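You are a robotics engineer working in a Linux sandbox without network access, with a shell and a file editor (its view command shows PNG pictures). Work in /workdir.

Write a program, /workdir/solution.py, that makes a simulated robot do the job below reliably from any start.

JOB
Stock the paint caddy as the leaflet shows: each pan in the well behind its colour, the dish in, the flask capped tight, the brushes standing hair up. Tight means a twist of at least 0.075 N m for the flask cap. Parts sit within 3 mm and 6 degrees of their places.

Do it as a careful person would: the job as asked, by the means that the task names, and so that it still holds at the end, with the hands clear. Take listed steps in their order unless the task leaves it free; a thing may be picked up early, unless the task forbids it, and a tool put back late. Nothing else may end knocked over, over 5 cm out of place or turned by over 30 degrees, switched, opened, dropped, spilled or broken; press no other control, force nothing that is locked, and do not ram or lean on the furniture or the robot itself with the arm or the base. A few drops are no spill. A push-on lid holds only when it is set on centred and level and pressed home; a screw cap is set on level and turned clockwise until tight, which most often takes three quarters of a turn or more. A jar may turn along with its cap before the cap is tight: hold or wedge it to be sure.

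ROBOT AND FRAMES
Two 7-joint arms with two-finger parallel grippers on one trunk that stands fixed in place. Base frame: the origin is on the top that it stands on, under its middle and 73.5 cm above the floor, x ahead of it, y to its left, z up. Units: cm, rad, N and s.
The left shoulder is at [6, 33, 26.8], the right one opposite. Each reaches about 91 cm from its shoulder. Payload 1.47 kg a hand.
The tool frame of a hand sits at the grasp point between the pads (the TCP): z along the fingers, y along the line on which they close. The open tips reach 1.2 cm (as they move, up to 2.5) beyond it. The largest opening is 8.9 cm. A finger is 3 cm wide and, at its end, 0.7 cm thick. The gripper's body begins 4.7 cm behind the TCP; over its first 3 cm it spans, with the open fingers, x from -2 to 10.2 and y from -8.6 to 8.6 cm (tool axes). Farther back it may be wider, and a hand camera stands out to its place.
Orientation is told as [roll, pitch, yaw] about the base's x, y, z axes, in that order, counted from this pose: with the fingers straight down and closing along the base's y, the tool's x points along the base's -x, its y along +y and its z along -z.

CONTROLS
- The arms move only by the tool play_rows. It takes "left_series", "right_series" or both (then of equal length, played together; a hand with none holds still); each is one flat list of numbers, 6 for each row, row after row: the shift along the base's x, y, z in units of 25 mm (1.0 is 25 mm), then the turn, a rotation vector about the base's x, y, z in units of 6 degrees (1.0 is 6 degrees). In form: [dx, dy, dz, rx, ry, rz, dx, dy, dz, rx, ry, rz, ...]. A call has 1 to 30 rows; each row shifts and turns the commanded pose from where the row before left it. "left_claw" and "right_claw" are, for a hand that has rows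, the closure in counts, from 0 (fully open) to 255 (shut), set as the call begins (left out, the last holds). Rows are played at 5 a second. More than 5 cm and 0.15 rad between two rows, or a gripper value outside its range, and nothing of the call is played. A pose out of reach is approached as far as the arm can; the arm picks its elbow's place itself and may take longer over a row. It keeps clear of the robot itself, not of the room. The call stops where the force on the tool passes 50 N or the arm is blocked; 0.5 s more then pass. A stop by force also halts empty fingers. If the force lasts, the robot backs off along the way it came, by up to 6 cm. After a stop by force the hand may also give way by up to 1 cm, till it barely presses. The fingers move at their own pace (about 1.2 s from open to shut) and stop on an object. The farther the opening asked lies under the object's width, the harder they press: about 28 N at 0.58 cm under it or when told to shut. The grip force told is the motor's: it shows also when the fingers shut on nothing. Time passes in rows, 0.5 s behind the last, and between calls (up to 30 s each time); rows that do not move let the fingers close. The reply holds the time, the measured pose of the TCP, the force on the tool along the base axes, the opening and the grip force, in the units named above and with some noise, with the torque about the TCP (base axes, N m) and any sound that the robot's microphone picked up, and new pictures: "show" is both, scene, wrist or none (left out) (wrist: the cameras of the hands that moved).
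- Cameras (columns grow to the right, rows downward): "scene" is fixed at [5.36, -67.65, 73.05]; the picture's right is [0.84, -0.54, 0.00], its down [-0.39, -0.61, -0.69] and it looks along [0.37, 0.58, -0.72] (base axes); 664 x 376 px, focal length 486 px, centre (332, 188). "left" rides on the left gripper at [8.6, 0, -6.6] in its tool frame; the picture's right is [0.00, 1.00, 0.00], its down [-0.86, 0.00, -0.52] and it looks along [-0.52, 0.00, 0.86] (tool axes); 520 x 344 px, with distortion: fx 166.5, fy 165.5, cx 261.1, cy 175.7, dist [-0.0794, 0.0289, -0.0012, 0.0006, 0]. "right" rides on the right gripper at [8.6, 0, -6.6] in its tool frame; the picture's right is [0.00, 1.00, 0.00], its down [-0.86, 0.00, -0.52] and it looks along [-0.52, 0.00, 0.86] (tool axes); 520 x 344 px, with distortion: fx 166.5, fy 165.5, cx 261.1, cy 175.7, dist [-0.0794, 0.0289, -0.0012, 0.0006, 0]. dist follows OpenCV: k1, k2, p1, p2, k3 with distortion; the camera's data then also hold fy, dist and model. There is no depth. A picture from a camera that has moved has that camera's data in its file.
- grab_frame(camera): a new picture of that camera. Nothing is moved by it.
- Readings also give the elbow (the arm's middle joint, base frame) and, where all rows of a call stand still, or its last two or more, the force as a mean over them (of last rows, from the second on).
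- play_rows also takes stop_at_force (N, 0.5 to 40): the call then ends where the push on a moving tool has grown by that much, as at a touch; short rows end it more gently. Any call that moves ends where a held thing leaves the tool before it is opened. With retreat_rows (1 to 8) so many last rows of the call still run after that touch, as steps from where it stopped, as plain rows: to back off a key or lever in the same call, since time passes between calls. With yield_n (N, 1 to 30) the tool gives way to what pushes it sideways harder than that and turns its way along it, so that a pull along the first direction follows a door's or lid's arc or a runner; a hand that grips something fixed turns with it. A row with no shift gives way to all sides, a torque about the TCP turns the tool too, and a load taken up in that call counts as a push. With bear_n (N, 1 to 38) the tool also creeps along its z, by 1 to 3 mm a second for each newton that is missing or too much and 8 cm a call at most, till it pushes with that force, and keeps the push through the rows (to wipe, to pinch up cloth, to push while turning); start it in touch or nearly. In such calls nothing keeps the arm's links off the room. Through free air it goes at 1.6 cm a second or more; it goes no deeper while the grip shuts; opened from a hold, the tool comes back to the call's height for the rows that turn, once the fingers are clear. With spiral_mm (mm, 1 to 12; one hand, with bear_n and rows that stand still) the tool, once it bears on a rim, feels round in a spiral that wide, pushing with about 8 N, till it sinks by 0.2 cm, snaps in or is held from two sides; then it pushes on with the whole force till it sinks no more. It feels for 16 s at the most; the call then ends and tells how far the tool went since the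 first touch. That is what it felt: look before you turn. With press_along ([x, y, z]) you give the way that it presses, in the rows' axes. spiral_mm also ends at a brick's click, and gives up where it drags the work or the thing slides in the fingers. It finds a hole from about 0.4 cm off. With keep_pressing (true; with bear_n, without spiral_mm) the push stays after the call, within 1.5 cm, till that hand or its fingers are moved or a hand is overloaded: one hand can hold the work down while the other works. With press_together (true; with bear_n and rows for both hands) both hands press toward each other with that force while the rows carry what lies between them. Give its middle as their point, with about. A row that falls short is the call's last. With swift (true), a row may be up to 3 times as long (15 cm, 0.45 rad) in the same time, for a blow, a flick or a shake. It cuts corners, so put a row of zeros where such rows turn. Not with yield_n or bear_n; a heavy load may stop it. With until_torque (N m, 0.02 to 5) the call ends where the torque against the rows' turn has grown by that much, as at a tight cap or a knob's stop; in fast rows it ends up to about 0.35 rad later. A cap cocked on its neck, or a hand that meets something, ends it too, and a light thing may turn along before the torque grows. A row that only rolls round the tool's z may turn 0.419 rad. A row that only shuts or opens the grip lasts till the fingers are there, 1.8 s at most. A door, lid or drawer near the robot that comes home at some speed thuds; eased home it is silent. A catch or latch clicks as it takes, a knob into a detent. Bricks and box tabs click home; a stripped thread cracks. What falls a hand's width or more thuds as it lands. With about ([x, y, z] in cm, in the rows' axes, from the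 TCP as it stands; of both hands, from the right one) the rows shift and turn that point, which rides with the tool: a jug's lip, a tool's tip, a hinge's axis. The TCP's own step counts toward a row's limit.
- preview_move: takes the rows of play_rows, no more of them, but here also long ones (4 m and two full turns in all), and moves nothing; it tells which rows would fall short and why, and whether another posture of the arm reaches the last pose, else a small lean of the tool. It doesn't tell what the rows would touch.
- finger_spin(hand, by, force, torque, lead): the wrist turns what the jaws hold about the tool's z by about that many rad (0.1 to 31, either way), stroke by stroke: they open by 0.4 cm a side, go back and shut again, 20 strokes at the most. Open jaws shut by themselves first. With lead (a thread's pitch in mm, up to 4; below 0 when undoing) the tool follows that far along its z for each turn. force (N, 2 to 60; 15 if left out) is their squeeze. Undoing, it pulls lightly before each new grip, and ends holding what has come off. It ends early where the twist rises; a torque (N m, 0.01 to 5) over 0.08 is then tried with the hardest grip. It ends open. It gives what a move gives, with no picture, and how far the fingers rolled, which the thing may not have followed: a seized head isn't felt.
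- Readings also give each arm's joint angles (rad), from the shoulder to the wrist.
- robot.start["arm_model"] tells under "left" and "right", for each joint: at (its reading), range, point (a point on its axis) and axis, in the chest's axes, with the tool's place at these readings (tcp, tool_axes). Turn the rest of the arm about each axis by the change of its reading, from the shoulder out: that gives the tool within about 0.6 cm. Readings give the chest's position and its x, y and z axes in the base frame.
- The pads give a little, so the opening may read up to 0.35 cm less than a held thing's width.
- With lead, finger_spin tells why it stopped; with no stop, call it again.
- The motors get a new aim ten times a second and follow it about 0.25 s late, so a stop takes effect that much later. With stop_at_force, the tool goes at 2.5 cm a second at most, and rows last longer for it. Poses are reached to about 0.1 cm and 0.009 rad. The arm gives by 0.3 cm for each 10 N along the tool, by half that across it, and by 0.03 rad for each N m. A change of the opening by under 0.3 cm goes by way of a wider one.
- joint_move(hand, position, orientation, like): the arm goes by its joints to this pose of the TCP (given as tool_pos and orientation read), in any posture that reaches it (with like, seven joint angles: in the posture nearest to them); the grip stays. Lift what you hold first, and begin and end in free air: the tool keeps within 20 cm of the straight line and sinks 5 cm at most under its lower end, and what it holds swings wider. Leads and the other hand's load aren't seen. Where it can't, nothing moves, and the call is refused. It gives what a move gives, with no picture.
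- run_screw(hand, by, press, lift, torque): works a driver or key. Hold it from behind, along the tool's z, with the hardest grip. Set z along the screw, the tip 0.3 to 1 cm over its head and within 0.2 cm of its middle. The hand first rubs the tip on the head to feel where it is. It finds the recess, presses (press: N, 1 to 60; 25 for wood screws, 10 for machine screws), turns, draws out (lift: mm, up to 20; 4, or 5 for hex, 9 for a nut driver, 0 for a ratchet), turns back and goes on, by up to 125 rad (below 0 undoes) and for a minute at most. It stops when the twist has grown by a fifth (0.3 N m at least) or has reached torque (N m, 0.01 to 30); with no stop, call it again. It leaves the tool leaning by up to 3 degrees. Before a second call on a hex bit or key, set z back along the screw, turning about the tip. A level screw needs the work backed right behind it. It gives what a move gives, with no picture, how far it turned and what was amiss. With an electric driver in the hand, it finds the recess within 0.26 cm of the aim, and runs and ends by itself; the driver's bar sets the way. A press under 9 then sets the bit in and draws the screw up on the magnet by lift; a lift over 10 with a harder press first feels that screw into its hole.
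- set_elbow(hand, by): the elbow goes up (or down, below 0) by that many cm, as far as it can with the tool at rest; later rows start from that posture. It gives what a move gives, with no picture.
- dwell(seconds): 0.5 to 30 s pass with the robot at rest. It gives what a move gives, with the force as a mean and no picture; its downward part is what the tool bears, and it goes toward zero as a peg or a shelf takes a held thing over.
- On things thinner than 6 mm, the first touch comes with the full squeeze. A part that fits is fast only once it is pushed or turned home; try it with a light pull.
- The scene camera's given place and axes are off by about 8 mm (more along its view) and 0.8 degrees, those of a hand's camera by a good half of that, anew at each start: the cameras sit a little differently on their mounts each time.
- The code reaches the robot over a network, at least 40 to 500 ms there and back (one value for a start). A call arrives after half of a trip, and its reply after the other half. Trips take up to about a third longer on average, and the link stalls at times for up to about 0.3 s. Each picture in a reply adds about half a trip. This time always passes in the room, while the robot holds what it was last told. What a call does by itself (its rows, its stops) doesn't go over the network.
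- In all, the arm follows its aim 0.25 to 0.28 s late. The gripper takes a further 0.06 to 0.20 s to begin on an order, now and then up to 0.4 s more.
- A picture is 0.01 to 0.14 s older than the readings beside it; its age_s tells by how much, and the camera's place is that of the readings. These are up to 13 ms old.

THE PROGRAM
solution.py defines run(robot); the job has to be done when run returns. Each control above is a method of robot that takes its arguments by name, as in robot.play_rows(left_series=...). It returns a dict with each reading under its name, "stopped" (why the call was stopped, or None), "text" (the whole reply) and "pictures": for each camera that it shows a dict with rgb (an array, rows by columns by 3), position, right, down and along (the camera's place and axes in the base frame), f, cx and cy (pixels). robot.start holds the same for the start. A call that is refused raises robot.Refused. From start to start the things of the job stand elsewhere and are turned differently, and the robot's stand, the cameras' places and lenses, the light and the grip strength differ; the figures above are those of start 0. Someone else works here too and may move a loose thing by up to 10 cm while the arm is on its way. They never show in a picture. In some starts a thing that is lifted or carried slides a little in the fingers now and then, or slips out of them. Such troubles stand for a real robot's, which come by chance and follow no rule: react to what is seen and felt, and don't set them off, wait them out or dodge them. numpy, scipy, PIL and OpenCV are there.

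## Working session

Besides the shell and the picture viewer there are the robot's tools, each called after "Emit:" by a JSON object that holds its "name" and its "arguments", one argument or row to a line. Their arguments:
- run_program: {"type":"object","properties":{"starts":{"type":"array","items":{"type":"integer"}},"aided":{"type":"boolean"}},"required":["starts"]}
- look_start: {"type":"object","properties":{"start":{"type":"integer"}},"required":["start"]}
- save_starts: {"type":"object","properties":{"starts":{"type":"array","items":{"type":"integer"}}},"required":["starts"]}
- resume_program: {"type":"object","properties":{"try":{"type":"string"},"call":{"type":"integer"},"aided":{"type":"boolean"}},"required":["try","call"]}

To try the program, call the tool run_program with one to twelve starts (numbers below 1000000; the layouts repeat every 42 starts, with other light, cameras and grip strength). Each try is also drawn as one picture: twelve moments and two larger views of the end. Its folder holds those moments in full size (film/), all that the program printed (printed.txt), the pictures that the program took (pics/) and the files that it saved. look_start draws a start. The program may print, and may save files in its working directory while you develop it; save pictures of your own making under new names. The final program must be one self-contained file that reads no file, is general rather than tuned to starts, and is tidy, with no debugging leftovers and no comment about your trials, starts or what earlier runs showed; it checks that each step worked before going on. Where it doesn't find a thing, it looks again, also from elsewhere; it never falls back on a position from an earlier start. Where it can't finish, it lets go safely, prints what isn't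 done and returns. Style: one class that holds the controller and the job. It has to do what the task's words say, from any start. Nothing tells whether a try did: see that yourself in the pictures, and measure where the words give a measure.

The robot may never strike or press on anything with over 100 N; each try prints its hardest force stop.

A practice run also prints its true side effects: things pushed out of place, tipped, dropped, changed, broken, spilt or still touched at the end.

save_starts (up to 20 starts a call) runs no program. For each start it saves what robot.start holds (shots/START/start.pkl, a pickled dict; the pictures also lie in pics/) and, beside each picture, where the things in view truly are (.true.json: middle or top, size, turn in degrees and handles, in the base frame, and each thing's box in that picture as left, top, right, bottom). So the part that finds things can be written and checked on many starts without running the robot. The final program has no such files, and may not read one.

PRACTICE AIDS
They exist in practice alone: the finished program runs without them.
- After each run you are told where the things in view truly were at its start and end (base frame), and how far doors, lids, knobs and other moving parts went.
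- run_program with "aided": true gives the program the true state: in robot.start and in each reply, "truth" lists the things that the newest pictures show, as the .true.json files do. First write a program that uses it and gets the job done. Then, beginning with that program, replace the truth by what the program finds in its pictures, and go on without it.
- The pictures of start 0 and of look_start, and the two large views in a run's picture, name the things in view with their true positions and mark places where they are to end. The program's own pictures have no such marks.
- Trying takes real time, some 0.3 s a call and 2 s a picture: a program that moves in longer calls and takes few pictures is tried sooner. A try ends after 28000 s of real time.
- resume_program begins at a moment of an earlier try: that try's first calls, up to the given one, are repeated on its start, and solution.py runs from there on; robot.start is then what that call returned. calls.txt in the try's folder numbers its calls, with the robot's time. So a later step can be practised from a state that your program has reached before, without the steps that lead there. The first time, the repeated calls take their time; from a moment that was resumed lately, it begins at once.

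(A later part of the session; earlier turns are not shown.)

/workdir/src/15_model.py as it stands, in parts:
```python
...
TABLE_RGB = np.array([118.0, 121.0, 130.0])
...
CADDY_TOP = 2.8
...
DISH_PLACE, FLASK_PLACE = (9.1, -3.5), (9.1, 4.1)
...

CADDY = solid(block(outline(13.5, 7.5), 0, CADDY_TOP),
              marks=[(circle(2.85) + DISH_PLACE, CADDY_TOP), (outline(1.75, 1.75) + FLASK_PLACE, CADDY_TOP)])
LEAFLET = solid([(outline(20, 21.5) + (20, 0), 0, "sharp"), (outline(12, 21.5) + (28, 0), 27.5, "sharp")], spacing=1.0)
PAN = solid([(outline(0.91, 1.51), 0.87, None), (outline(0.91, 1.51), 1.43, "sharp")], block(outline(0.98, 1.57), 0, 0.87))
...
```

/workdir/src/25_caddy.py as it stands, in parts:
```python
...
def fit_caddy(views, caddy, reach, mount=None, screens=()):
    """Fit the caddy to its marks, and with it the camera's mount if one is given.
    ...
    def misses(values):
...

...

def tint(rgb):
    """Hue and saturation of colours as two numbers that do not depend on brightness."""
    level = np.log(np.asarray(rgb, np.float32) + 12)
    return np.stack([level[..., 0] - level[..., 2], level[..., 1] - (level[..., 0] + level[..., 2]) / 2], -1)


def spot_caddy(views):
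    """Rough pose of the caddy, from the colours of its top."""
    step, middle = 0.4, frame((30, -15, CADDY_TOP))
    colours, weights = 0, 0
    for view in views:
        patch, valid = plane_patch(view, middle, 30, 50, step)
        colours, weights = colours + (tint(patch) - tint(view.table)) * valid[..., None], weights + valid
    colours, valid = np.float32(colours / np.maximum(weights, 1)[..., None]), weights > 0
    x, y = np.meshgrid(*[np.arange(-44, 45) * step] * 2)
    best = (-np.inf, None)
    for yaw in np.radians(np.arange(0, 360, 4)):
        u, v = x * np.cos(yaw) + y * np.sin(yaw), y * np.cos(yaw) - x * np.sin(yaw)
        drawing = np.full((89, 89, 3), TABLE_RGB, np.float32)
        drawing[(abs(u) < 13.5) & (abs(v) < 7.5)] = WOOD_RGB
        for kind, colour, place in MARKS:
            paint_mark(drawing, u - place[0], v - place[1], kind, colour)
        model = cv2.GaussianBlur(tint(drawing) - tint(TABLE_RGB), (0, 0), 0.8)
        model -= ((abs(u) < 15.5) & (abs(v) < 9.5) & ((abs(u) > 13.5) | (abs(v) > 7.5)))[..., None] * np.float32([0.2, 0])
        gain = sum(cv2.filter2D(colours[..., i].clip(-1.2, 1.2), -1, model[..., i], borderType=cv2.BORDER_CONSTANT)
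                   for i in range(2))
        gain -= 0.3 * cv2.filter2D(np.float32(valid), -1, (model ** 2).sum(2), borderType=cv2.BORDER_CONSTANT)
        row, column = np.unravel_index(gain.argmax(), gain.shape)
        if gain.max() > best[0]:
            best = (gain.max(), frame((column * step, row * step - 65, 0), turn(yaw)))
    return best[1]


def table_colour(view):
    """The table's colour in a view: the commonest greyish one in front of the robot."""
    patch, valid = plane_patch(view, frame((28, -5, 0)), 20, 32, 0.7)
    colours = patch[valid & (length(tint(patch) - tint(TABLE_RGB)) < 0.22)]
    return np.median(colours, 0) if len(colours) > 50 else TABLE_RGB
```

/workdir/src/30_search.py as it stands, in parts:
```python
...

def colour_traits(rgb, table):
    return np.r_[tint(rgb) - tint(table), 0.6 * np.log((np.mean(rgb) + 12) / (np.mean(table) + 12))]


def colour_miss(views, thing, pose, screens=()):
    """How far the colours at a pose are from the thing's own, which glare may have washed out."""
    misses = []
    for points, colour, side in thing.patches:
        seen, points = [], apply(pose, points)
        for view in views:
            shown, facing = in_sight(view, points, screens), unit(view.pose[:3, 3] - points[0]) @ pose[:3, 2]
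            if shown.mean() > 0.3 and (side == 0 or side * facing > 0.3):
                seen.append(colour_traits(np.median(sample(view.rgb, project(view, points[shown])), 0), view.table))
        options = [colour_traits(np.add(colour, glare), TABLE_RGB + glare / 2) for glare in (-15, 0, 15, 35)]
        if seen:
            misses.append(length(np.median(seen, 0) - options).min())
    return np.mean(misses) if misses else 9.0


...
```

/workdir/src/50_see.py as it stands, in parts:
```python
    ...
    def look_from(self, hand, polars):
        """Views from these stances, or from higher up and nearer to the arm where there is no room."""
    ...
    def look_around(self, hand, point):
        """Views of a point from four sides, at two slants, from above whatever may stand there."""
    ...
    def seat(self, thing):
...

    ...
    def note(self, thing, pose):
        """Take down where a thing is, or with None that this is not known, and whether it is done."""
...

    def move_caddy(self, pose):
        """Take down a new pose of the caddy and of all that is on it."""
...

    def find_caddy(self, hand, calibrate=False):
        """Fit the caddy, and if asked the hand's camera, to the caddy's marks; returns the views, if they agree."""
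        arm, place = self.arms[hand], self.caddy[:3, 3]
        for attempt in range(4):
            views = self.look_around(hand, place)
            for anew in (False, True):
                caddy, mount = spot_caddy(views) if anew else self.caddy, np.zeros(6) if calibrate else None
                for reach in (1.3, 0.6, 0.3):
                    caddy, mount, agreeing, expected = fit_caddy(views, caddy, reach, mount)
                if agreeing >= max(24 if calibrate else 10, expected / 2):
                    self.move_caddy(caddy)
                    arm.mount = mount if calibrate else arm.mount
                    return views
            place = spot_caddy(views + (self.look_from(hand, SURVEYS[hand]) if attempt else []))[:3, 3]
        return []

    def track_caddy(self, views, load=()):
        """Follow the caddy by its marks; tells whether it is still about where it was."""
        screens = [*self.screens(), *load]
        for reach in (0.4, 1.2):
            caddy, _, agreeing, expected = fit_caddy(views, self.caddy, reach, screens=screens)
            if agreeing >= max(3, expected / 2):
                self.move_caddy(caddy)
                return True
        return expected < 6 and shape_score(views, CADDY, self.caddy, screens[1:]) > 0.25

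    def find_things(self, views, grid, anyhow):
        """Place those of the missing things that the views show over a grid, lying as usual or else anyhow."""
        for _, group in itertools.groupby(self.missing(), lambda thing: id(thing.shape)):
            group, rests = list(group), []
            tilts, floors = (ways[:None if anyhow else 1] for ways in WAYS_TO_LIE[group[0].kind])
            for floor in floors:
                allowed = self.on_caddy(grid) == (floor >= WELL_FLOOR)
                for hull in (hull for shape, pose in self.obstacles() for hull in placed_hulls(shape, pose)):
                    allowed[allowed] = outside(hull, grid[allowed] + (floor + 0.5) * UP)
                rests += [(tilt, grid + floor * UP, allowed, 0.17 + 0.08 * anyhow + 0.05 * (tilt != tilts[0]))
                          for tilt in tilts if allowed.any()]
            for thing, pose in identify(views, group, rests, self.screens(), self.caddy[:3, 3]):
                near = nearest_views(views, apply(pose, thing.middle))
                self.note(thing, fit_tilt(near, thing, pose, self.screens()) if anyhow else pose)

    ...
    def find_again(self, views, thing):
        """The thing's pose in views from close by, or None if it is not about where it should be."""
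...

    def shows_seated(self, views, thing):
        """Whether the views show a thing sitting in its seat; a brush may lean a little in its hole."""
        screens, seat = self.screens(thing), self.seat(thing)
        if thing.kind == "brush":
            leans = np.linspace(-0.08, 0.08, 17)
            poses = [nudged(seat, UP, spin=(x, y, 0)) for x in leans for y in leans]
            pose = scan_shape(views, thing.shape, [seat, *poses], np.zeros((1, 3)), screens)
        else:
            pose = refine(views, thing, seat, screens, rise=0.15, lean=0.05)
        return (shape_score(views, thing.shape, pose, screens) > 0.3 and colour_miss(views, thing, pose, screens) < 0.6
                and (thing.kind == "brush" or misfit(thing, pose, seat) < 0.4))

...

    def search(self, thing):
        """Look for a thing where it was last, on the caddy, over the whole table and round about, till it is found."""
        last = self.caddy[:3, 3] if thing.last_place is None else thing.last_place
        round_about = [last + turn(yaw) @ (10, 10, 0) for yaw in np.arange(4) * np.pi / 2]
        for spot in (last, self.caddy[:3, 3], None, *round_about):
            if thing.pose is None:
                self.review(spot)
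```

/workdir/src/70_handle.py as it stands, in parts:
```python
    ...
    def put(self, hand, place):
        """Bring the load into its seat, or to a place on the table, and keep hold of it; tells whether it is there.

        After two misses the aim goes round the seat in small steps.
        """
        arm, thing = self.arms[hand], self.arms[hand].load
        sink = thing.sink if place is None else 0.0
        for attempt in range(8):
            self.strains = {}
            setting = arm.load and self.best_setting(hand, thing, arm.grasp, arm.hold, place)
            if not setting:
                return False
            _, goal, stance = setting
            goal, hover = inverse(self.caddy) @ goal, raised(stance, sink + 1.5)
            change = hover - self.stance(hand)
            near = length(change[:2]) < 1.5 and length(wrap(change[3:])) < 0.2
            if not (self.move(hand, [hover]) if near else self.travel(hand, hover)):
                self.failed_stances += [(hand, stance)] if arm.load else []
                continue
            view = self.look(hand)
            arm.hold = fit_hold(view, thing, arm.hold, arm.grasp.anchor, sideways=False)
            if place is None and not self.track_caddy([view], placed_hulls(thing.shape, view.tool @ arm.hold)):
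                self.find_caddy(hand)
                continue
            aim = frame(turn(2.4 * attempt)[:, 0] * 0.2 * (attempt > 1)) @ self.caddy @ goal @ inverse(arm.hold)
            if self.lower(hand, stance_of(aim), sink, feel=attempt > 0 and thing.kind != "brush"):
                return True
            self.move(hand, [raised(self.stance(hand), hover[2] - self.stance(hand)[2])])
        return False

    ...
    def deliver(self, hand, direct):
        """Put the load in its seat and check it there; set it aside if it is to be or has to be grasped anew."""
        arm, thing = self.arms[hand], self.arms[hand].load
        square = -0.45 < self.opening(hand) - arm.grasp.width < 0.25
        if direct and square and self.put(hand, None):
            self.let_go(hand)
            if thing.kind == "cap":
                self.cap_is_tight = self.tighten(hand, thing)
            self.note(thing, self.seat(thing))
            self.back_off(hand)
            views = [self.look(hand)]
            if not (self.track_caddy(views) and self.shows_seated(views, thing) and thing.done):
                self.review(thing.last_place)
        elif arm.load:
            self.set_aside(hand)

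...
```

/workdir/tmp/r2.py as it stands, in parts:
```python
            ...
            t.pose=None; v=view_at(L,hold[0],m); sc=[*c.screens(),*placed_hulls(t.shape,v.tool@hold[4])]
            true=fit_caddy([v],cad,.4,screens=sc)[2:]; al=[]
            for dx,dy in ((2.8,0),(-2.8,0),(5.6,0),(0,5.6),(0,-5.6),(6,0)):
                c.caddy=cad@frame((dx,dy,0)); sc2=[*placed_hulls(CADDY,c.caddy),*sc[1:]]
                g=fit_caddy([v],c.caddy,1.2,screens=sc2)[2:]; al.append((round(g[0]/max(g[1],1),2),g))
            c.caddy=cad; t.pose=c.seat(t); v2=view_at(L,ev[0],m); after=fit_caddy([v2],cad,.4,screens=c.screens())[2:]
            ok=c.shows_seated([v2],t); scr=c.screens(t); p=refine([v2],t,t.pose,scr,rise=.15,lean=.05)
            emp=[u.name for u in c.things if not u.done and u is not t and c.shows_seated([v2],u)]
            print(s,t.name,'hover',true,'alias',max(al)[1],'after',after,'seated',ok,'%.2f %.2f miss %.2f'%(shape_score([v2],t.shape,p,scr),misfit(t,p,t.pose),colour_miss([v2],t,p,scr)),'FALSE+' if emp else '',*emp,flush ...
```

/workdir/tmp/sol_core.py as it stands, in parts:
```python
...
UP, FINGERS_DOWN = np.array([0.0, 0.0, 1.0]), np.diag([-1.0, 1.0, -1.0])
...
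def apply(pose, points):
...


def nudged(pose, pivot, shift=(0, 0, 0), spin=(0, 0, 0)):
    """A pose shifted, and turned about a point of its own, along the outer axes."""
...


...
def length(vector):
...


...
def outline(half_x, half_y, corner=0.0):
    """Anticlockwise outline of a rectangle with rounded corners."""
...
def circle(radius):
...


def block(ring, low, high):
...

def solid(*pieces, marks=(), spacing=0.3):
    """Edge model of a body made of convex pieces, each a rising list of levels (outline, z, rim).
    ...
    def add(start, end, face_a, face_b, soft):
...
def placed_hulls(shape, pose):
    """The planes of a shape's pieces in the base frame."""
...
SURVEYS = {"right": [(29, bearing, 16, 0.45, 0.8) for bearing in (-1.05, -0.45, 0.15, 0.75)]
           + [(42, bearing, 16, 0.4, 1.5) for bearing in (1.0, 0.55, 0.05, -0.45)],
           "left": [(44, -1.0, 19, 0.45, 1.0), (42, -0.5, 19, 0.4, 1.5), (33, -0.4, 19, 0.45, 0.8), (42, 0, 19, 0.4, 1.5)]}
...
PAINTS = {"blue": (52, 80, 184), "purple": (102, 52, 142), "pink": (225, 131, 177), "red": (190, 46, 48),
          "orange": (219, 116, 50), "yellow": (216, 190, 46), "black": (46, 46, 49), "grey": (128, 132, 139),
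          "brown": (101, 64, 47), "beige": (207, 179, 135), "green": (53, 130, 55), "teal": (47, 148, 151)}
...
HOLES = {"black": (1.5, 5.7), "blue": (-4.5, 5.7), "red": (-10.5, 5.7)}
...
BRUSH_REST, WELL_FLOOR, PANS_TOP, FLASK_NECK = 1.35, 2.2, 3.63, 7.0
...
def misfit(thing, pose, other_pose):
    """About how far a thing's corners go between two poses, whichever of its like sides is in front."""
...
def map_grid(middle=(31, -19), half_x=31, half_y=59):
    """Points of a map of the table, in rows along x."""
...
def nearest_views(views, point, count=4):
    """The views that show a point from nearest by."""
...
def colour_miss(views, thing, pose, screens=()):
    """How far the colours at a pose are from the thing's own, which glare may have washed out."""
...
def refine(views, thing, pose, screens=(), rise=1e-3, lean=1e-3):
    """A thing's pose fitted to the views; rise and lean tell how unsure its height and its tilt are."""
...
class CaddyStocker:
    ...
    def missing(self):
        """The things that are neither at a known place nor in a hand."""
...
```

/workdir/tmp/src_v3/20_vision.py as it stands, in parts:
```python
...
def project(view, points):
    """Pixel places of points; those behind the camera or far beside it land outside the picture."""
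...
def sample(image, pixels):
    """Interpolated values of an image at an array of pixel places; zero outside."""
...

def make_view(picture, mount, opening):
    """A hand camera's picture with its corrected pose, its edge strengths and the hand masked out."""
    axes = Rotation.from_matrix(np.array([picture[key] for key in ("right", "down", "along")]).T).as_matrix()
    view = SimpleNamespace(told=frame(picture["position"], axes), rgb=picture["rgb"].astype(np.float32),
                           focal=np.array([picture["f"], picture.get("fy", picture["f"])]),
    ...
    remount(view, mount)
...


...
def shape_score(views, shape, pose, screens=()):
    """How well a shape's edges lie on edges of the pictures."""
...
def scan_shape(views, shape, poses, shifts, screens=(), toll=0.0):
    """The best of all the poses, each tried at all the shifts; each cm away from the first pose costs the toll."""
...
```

```bash
cd /workdir
python3 - <<'E'
def sub(f,a,b):
    s=open(f).read(); assert s.count(a)==1,(f,a,s.count(a)); open(f,'w').write(s.replace(a,b))
f='src/15_model.py'
sub(f,'''CADDY = solid(block(outline(13.5, 7.5), 0, CADDY_TOP),
              marks=[(circle(2.85) + DISH_PLACE, CADDY_TOP), (outline(1.75, 1.75) + FLASK_PLACE, CADDY_TOP)])
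''','''RIMS = {"pan": outline(1.08, 1.7), "dish": circle(2.85), "flask": outline(1.75, 1.75)}
CADDY = solid(block(outline(13.5, 7.5), 0, CADDY_TOP),
              marks=[(RIMS["dish"] + DISH_PLACE, CADDY_TOP), (RIMS["flask"] + FLASK_PLACE, CADDY_TOP)])
''')
# colour helpers move to the pictures section
f='src/25_caddy.py'
s=open(f).read()
i,j=s.index('def tint(rgb):'),s.index('def spot_caddy')
tint=s[i:j]; s=s[:i]+s[j:]
i=s.index('def table_colour'); table=s[i:].rstrip('\n')+'\n\n\n'; s=s[:i].rstrip('\n')+'\n'
open(f,'w').write('\n# ---------------------------------------------------------------- the caddy\'s marks\n\n'+s.lstrip('\n')) if 0 else open(f,'w').write(s)
f='src/30_search.py'
s=open(f).read(); i,j=s.index('def colour_traits'),s.index('def colour_miss'); s=s[:i]+s[j:]; open(f,'w').write(s)
sub(f,'''                seen.append(colour_traits(np.median(sample(view.rgb, project(view, points[shown])), 0), view.table))
        options = [colour_traits(np.add(colour, glare), TABLE_RGB + glare / 2) for glare in (-15, 0, 15, 35)]
        if seen:
            misses.append(length(np.median(seen, 0) - options).min())
''','''                seen.append(colour_traits(np.median(sample(view.rgb, project(view, points[shown])), 0), view.table))
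        if seen:
            misses.append(colour_gap(np.median(seen, 0), colour))
''')
sub(f,'''thing's own, which glare may have washed out."""''','''thing's own."""''')
f='src/20_vision.py'
s=open(f).read(); i=s.index('def make_view')
s=s[:i]+tint+table+'''def colour_traits(rgb, table):
    """A colour's tint and brightness, counted from the table's."""
    return np.r_[tint(rgb) - tint(table), 0.6 * np.log((np.mean(rgb) + 12) / (np.mean(table) + 12))]


def colour_gap(traits, rgb):
    """How far the traits that were seen are from those of a colour, which glare may have washed out."""
    return min(length(traits - colour_traits(np.add(rgb, glare), TABLE_RGB + glare / 2)) for glare in (-15, 0, 15, 35))


'''+s[i:]
open(f,'w').write(s)
E
grep -n "def " src/20_vision.py src/25_caddy.py; sed -n '/^def find_marks/,/^def fit_caddy/p' src/2*.py
```

```text
src/20_vision.py:4:def project(view, points):
src/20_vision.py:17:def sample(image, pixels):
src/20_vision.py:25:def tint(rgb):
src/20_vision.py:31:def table_colour(view):
src/20_vision.py:38:def colour_traits(rgb, table):
src/20_vision.py:43:def colour_gap(traits, rgb):
src/20_vision.py:48:def make_view(picture, mount, opening):
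src/20_vision.py:72:def remount(view, mount):
src/20_vision.py:76:def edge_strength(view, pixels, normals):
src/20_vision.py:84:def in_sight(view, points, screens=()):
src/20_vision.py:93:def visible_edges(view, shape, pose, screens=()):
src/20_vision.py:105:def edge_match(view, pixels, normals):
src/20_vision.py:111:def shape_score(views, shape, pose, screens=()):
src/20_vision.py:120:def scan_shape(views, shape, poses, shifts, screens=(), toll=0.0):
src/20_vision.py:135:def fit_shape(views, shape, pose_of, spreads, screens=()):
src/25_caddy.py:2:def plane_patch(view, pose, half_x, half_y, step):
src/25_caddy.py:9:def paint_mark(image, x, y, kind, colour):
src/25_caddy.py:20:def find_marks(view, caddy, reach, screens=()):
src/25_caddy.py:45:def fit_caddy(views, caddy, reach, mount=None, screens=()):
src/25_caddy.py:52:    def misses(values):
src/25_caddy.py:65:def spot_caddy(views):
def find_marks(view, caddy, reach, screens=()):
    """Numbers and pixel places of the caddy's marks found within reach of their places, and how many should show."""
    step, numbers, pixels, expected = 0.05, [], [], 0
    margin = round(reach / step)
    x, y = np.meshgrid(*[np.arange(-40, 41) * step] * 2)
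    for number, (kind, colour, place) in enumerate(MARKS):
        spot, (wide, high) = caddy @ frame(place), (25, 15) if kind == "label" else (16, 16)
        rim = apply(spot, np.c_[outline(wide * step, high * step), np.zeros(4)])
        if not in_sight(view, rim, screens).all():
            continue
        drawing, expected = np.full((81, 81, 3), WOOD_RGB, np.float32), expected + 1
        paint_mark(drawing, x, y, kind, colour)
        blur = 0.8 * length(spot[:3, 3] - view.pose[:3, 3]) / view.focal[0] / step
        drawing = cv2.GaussianBlur(drawing, (0, 0), blur)[40 - high:41 + high, 40 - wide:41 + wide]
        patch, _ = plane_patch(view, spot, (wide + margin) * step, (high + margin) * step, step)
        match = cv2.matchTemplate(patch, drawing, cv2.TM_CCOEFF_NORMED)
        row, column = np.unravel_index(match.argmax(), match.shape)
        if match.max() > 0.78 and 0 < min(row, column) and max(row, column) < 2 * margin:
            fine = [0.5 * (a - c) / min(a - 2 * b + c, -1e-9)
                    for a, b, c in (match[row, column - 1:column + 2], match[row - 1:row + 2, column])]
            numbers.append(number)
            pixels.append(project(view, apply(spot, np.r_[(np.add((column, row), fine) - margin) * step, 0])))
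    return np.array(numbers, int), np.array(pixels).reshape(-1, 2), expected


def fit_caddy(views, caddy, reach, mount=None, screens=()):
```

```bash
cd /workdir
python3 - <<'E'
def sub(f,a,b):
    s=open(f).read(); assert s.count(a)==1,(f,a,s.count(a)); open(f,'w').write(s.replace(a,b))
f='src/25_caddy.py'
s=open(f).read(); i,j=s.index('def plane_patch'),s.index('def paint_mark'); pp=s[i:j]; s=s[:i]+"\n# ---------------------------------------------------------------- the caddy's marks\n\n"+s[j:]; open(f,'w').write(s)
sub('src/20_vision.py','def tint(rgb):',pp+'def tint(rgb):')
sub(f,'''            numbers.append(number)
            pixels.append(project(view, apply(spot, np.r_[(np.add((column, row), fine) - margin) * step, 0])))
''','''            pixel = project(view, apply(spot, np.r_[(np.add((column, row), fine) - margin) * step, 0]))
            seen = colour_traits(sample(view.rgb, pixel), view.table)
            rivals = {"label": PAINTS, "dot": HOLES, "hole": [colour]}[kind]
            if min(rivals, key=lambda rival: colour_gap(seen, PAINTS[rival])) == colour:
                numbers, pixels = [*numbers, number], [*pixels, pixel]
''')
f='src/50_see.py'
sub(f,'''        for reach in (0.4, 1.2):
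            caddy, _, agreeing, expected = fit_caddy(views, self.caddy, reach, screens=screens)
            if agreeing >= max(3, expected / 2):
                self.move_caddy(caddy)
                return True
        return expected < 6 and shape_score(views, CADDY, self.caddy, screens[1:]) > 0.25
''','''        caddy, _, agreeing, expected = fit_caddy(views, self.caddy, 0.5, screens=screens)
        if agreeing >= max(3, expected / 3):
            self.move_caddy(caddy)
            return True
        return expected < 12 and agreeing > 0 and shape_score(views, CADDY, self.caddy, screens[1:]) > 0.25
''')
sub(f,'if agreeing >= max(24 if calibrate else 10, expected / 2):','if agreeing >= max(24 if calibrate else 10, expected / 4):')
s=open(f).read(); i,j=s.index('    def shows_seated'),s.index('    def search(self')
s=s[:i]+'''    def shows_seated(self, views, thing, seat):
        """Whether the views show a thing sitting in a seat, rather than the seat's bare rim. A brush may lean."""
        screens, least = self.screens(thing), 0.3
        if thing.kind in RIMS:
            rim = solid(block(RIMS[thing.kind], thing.sink, thing.sink + 0.03))
            least = max(least, shape_score(views, rim, seat, screens) - 0.05)
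        if thing.kind == "brush":
            leans = itertools.product(np.linspace(-0.08, 0.08, 17), repeat=2)
            poses = [nudged(seat, UP, spin=(*lean, 0)) for lean in leans]
            pose = scan_shape(views, thing.shape, poses, np.zeros((1, 3)), screens)
        else:
            pose = refine(views, thing, seat, screens, rise=0.15, lean=0.05)
        return (shape_score(views, thing.shape, pose, screens) > least
                and colour_miss(views, thing, pose, screens) < 0.6
                and (thing.kind == "brush" or misfit(thing, pose, seat) < 0.4))

    def review(self, spot=None):
        """Look around a spot, or over the whole table, and take down anew where the caddy and the things there are."""
        hand = "right" if spot is not None and spot[1] < 5 else "left"
        if spot is None:
            views = self.look_from("right", SURVEYS["right"]) + self.look_from("left", SURVEYS["left"])
        else:
            views = self.look_around(hand, spot)
        if not self.track_caddy(views):
            views += self.find_caddy(hand)
        for thing in self.things:
            close = spot is not None and thing.pose is not None and length((thing.last_place - spot)[:2]) < 14
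            near = nearest_views(views, thing.last_place) if close else []
            if len(near) > 1 and not (thing.done and self.shows_seated(near, thing, thing.pose)):
                self.note(thing, None if thing.done else self.find_again(near, thing))
        for thing in self.missing():
            seats = [self.seat(other) for other in (thing, *self.things) if other.kind == thing.kind and not other.done]
            self.note(thing, next((seat for seat in seats if self.shows_seated(views, thing, seat)), None))
        self.find_things(views, map_grid() if spot is None else map_grid(spot, 17, 17), anyhow=True)

'''+s[j:]
open(f,'w').write(s)
sub(f,'''                rests += [(tilt, grid + floor * UP, allowed, 0.17 + 0.08 * anyhow + 0.05 * (tilt != tilts[0]))
                          for tilt in tilts if allowed.any()]
''','''                toll = 0.17 + 0.08 * anyhow + 0.15 * (floor == WELL_FLOOR)
                rests += [(tilt, grid + floor * UP, allowed, toll + 0.05 * (tilt != tilts[0])) for tilt in tilts]
''')
f='src/70_handle.py'
sub(f,'self.shows_seated(views, thing) and','self.shows_seated(views, thing, thing.pose) and')
sub(f,'''            if place is None and not self.track_caddy([view], placed_hulls(thing.shape, view.tool @ arm.hold)):
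                self.find_caddy(hand)
                continue
''','''            tracked = place is not None or self.track_caddy([view], placed_hulls(thing.shape, view.tool @ arm.hold))
            if not tracked and attempt != found_at + 1:
                found_at = attempt if self.find_caddy(hand) else found_at
                continue
''')
sub(f,'''        sink = thing.sink if place is None else 0.0
''','''        sink, found_at = thing.sink if place is None else 0.0, -2
''')
E
./build.sh; cd tmp
sed -i 's/c.shows_seated(\[v2\],t)/c.shows_seated([v2],t,c.seat(t))/; s/c.shows_seated(\[v2\],u)/c.shows_seated([v2],u,c.seat(u))/; s/cad,.4,screens/cad,.5,screens/g; s/c.caddy,1.2,screens/c.caddy,.5,screens/' r2.py
python3 r2.py 016_47 016_57 > o1.txt 2>&1 & python3 r2.py 016_67 016_74 > o2.txt 2>&1; wait; cat o1.txt o2.txt | grep -v "pan hover.*alias (0.*True.*[0-9] $"
```

```text
47 blue pan hover (11, 14) alias (2, 12) after (13, 16) seated True 0.59 0.14 miss 0.17 
47 pink pan hover (10, 12) alias (2, 11) after (15, 17) seated True 0.50 0.13 miss 0.16 FALSE+ black pan
47 red pan hover (12, 13) alias (1, 8) after (14, 16) seated True 0.56 0.09 miss 0.18 FALSE+ grey pan
47 black pan hover (14, 14) alias (2, 8) after (15, 16) seated True 0.71 0.13 miss 0.04 
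47 grey pan hover (7, 9) alias (2, 9) after (12, 16) seated True 0.60 0.20 miss 0.02 FALSE+ beige pan
47 brown pan hover (6, 6) alias (2, 12) after (8, 8) seated True 0.64 0.17 miss 0.15 
47 beige pan hover (9, 9) alias (2, 14) after (12, 12) seated True 0.62 0.11 miss 0.29 
47 green pan hover (8, 11) alias (2, 5) after (13, 16) seated True 0.60 0.09 miss 0.13 
47 teal pan hover (5, 8) alias (2, 6) after (11, 14) seated True 0.61 0.11 miss 0.13 
47 dish hover (4, 4) alias (2, 8) after (6, 6) seated True 0.51 0.04 miss 0.10 
47 flask hover (7, 7) alias (2, 6) after (7, 7) seated True 0.48 0.06 miss 0.42 
47 cap hover (6, 6) alias (2, 4) after (15, 17) seated True 0.61 0.16 miss 0.31 
47 black brush hover (3, 7) alias (0, 10) after (4, 10) seated True 0.61 0.16 miss 0.23 
47 blue brush hover (3, 7) alias (0, 9) after (1, 8) seated True 0.12 0.15 miss 0.58 
47 red brush hover (3, 5) alias (0, 8) after (0, 2) seated True 0.13 0.19 miss 0.40 
57 blue pan hover (11, 11) alias (2, 13) after (12, 12) seated True 0.54 0.08 miss 0.30 
57 purple pan hover (13, 14) alias (1, 8) after (13, 15) seated True 0.51 0.05 miss 0.22 
57 pink pan hover (12, 14) alias (2, 11) after (13, 14) seated True 0.44 0.16 miss 0.20 
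57 black pan hover (13, 13) alias (2, 12) after (15, 15) seated True 0.59 0.07 miss 0.05 
57 grey pan hover (9, 13) alias (2, 13) after (12, 13) seated True 0.54 0.07 miss 0.17 
57 brown pan hover (11, 12) alias (2, 6) after (13, 14) seated True 0.48 0.10 miss 0.27 
57 beige pan hover (9, 9) alias (2, 4) after (11, 12) seated True 0.47 0.15 miss 0.28 
57 green pan hover (6, 6) alias (1, 4) after (8, 9) seated True 0.51 0.10 miss 0.22 
57 teal pan hover (5, 5) alias (1, 4) after (7, 8) seated True 0.55 0.10 miss 0.31 
57 dish hover (5, 8) alias (1, 8) after (7, 8) seated True 0.61 0.11 miss 0.07 
57 flask hover (6, 8) alias (1, 4) after (6, 8) seated True 0.41 0.07 miss 0.29 
57 cap hover (4, 10) alias (2, 4) after (5, 5) seated True 0.56 0.10 miss 0.42 
57 black brush hover (3, 4) alias (0, 7) after (1, 7) seated True 0.63 0.95 miss 0.17 FALSE+ blue brush
57 blue brush hover (2, 5) alias (0, 9) after (2, 9) seated True 0.61 0.94 miss 0.31 FALSE+ red brush
57 red brush hover (2, 4) alias (0, 9) after (2, 4) seated True 0.57 0.30 miss 0.27 
67 blue pan hover (15, 16) alias (2, 11) after (15, 16) seated True 0.58 0.12 miss 0.17 
67 purple pan hover (9, 13) alias (1, 9) after (11, 15) seated True 0.50 0.07 miss 0.24 
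67 pink pan hover (11, 13) alias (1, 7) after (11, 14) seated True 0.57 0.08 miss 0.24 
67 black pan hover (10, 12) alias (2, 12) after (13, 15) seated True 0.51 0.09 miss 0.06 
67 grey pan hover (10, 12) alias (2, 11) after (13, 14) seated True 0.45 0.07 miss 0.18 
67 brown pan hover (11, 12) alias (2, 6) after (12, 14) seated True 0.55 0.09 miss 0.24 
67 beige pan hover (9, 12) alias (2, 8) after (12, 15) seated True 0.45 0.13 miss 0.13 
67 green pan hover (6, 6) alias (1, 3) after (8, 9) seated True 0.49 0.18 miss 0.26 
67 teal pan hover (6, 7) alias (2, 6) after (7, 8) seated True 0.55 0.17 miss 0.23 
67 dish hover (7, 7) alias (1, 8) after (7, 8) seated True 0.54 0.10 miss 0.06 
67 flask hover (6, 6) alias (2, 6) after (6, 6) seated True 0.43 0.22 miss 0.34 
67 cap hover (6, 10) alias (2, 4) after (5, 5) seated True 0.61 0.17 miss 0.29 
67 black brush hover (2, 4) alias (0, 7) after (3, 8) seated True 0.63 1.22 miss 0.18 FALSE+ blue brush
67 blue brush hover (2, 5) alias (0, 9) after (3, 9) seated True 0.65 0.93 miss 0.33 FALSE+ red brush
67 red brush hover (4, 4) alias (0, 8) after (0, 6) seated True 0.62 0.20 miss 0.25 
74 purple pan hover (9, 12) alias (1, 8) after (10, 13) seated True 0.54 0.14 miss 0.20 
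74 pink pan hover (11, 13) alias (1, 8) after (13, 16) seated True 0.50 0.09 miss 0.23 
74 red pan hover (7, 9) alias (1, 5) after (8, 10) seated True 0.48 0.15 miss 0.21 
74 black pan hover (8, 10) alias (2, 12) after (10, 12) seated True 0.59 0.07 miss 0.07 FALSE+ beige pan
74 grey pan hover (9, 12) alias (2, 9) after (9, 12) seated True 0.52 0.09 miss 0.19 
74 brown pan hover (10, 12) alias (2, 6) after (10, 13) seated True 0.54 0.15 miss 0.21 
74 beige pan hover (9, 13) alias (2, 9) after (14, 16) seated True 0.44 0.12 miss 0.21 
74 green pan hover (5, 6) alias (1, 5) after (9, 9) seated True 0.57 0.13 miss 0.22 
74 teal pan hover (4, 4) alias (1, 6) after (7, 9) seated True 0.54 0.11 miss 0.29 
74 dish hover (1, 3) alias (0, 8) after (2, 4) seated True 0.38 0.06 miss 0.25 
74 flask hover (6, 6) alias (2, 6) after (6, 6) seated True 0.46 0.21 miss 0.51 
74 cap hover (6, 9) alias (2, 5) after (7, 8) seated True 0.59 0.13 miss 0.38 
74 black brush hover (2, 4) alias (0, 8) after (2, 9) seated True 0.60 0.18 miss 0.22 FALSE+ blue brush
74 blue brush hover (2, 5) alias (0, 10) after (1, 7) seated True 0.61 0.96 miss 0.34 
74 red brush hover (6, 7) alias (0, 9) after (7, 8) seated True 0.60 0.58 miss 0.26 
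```

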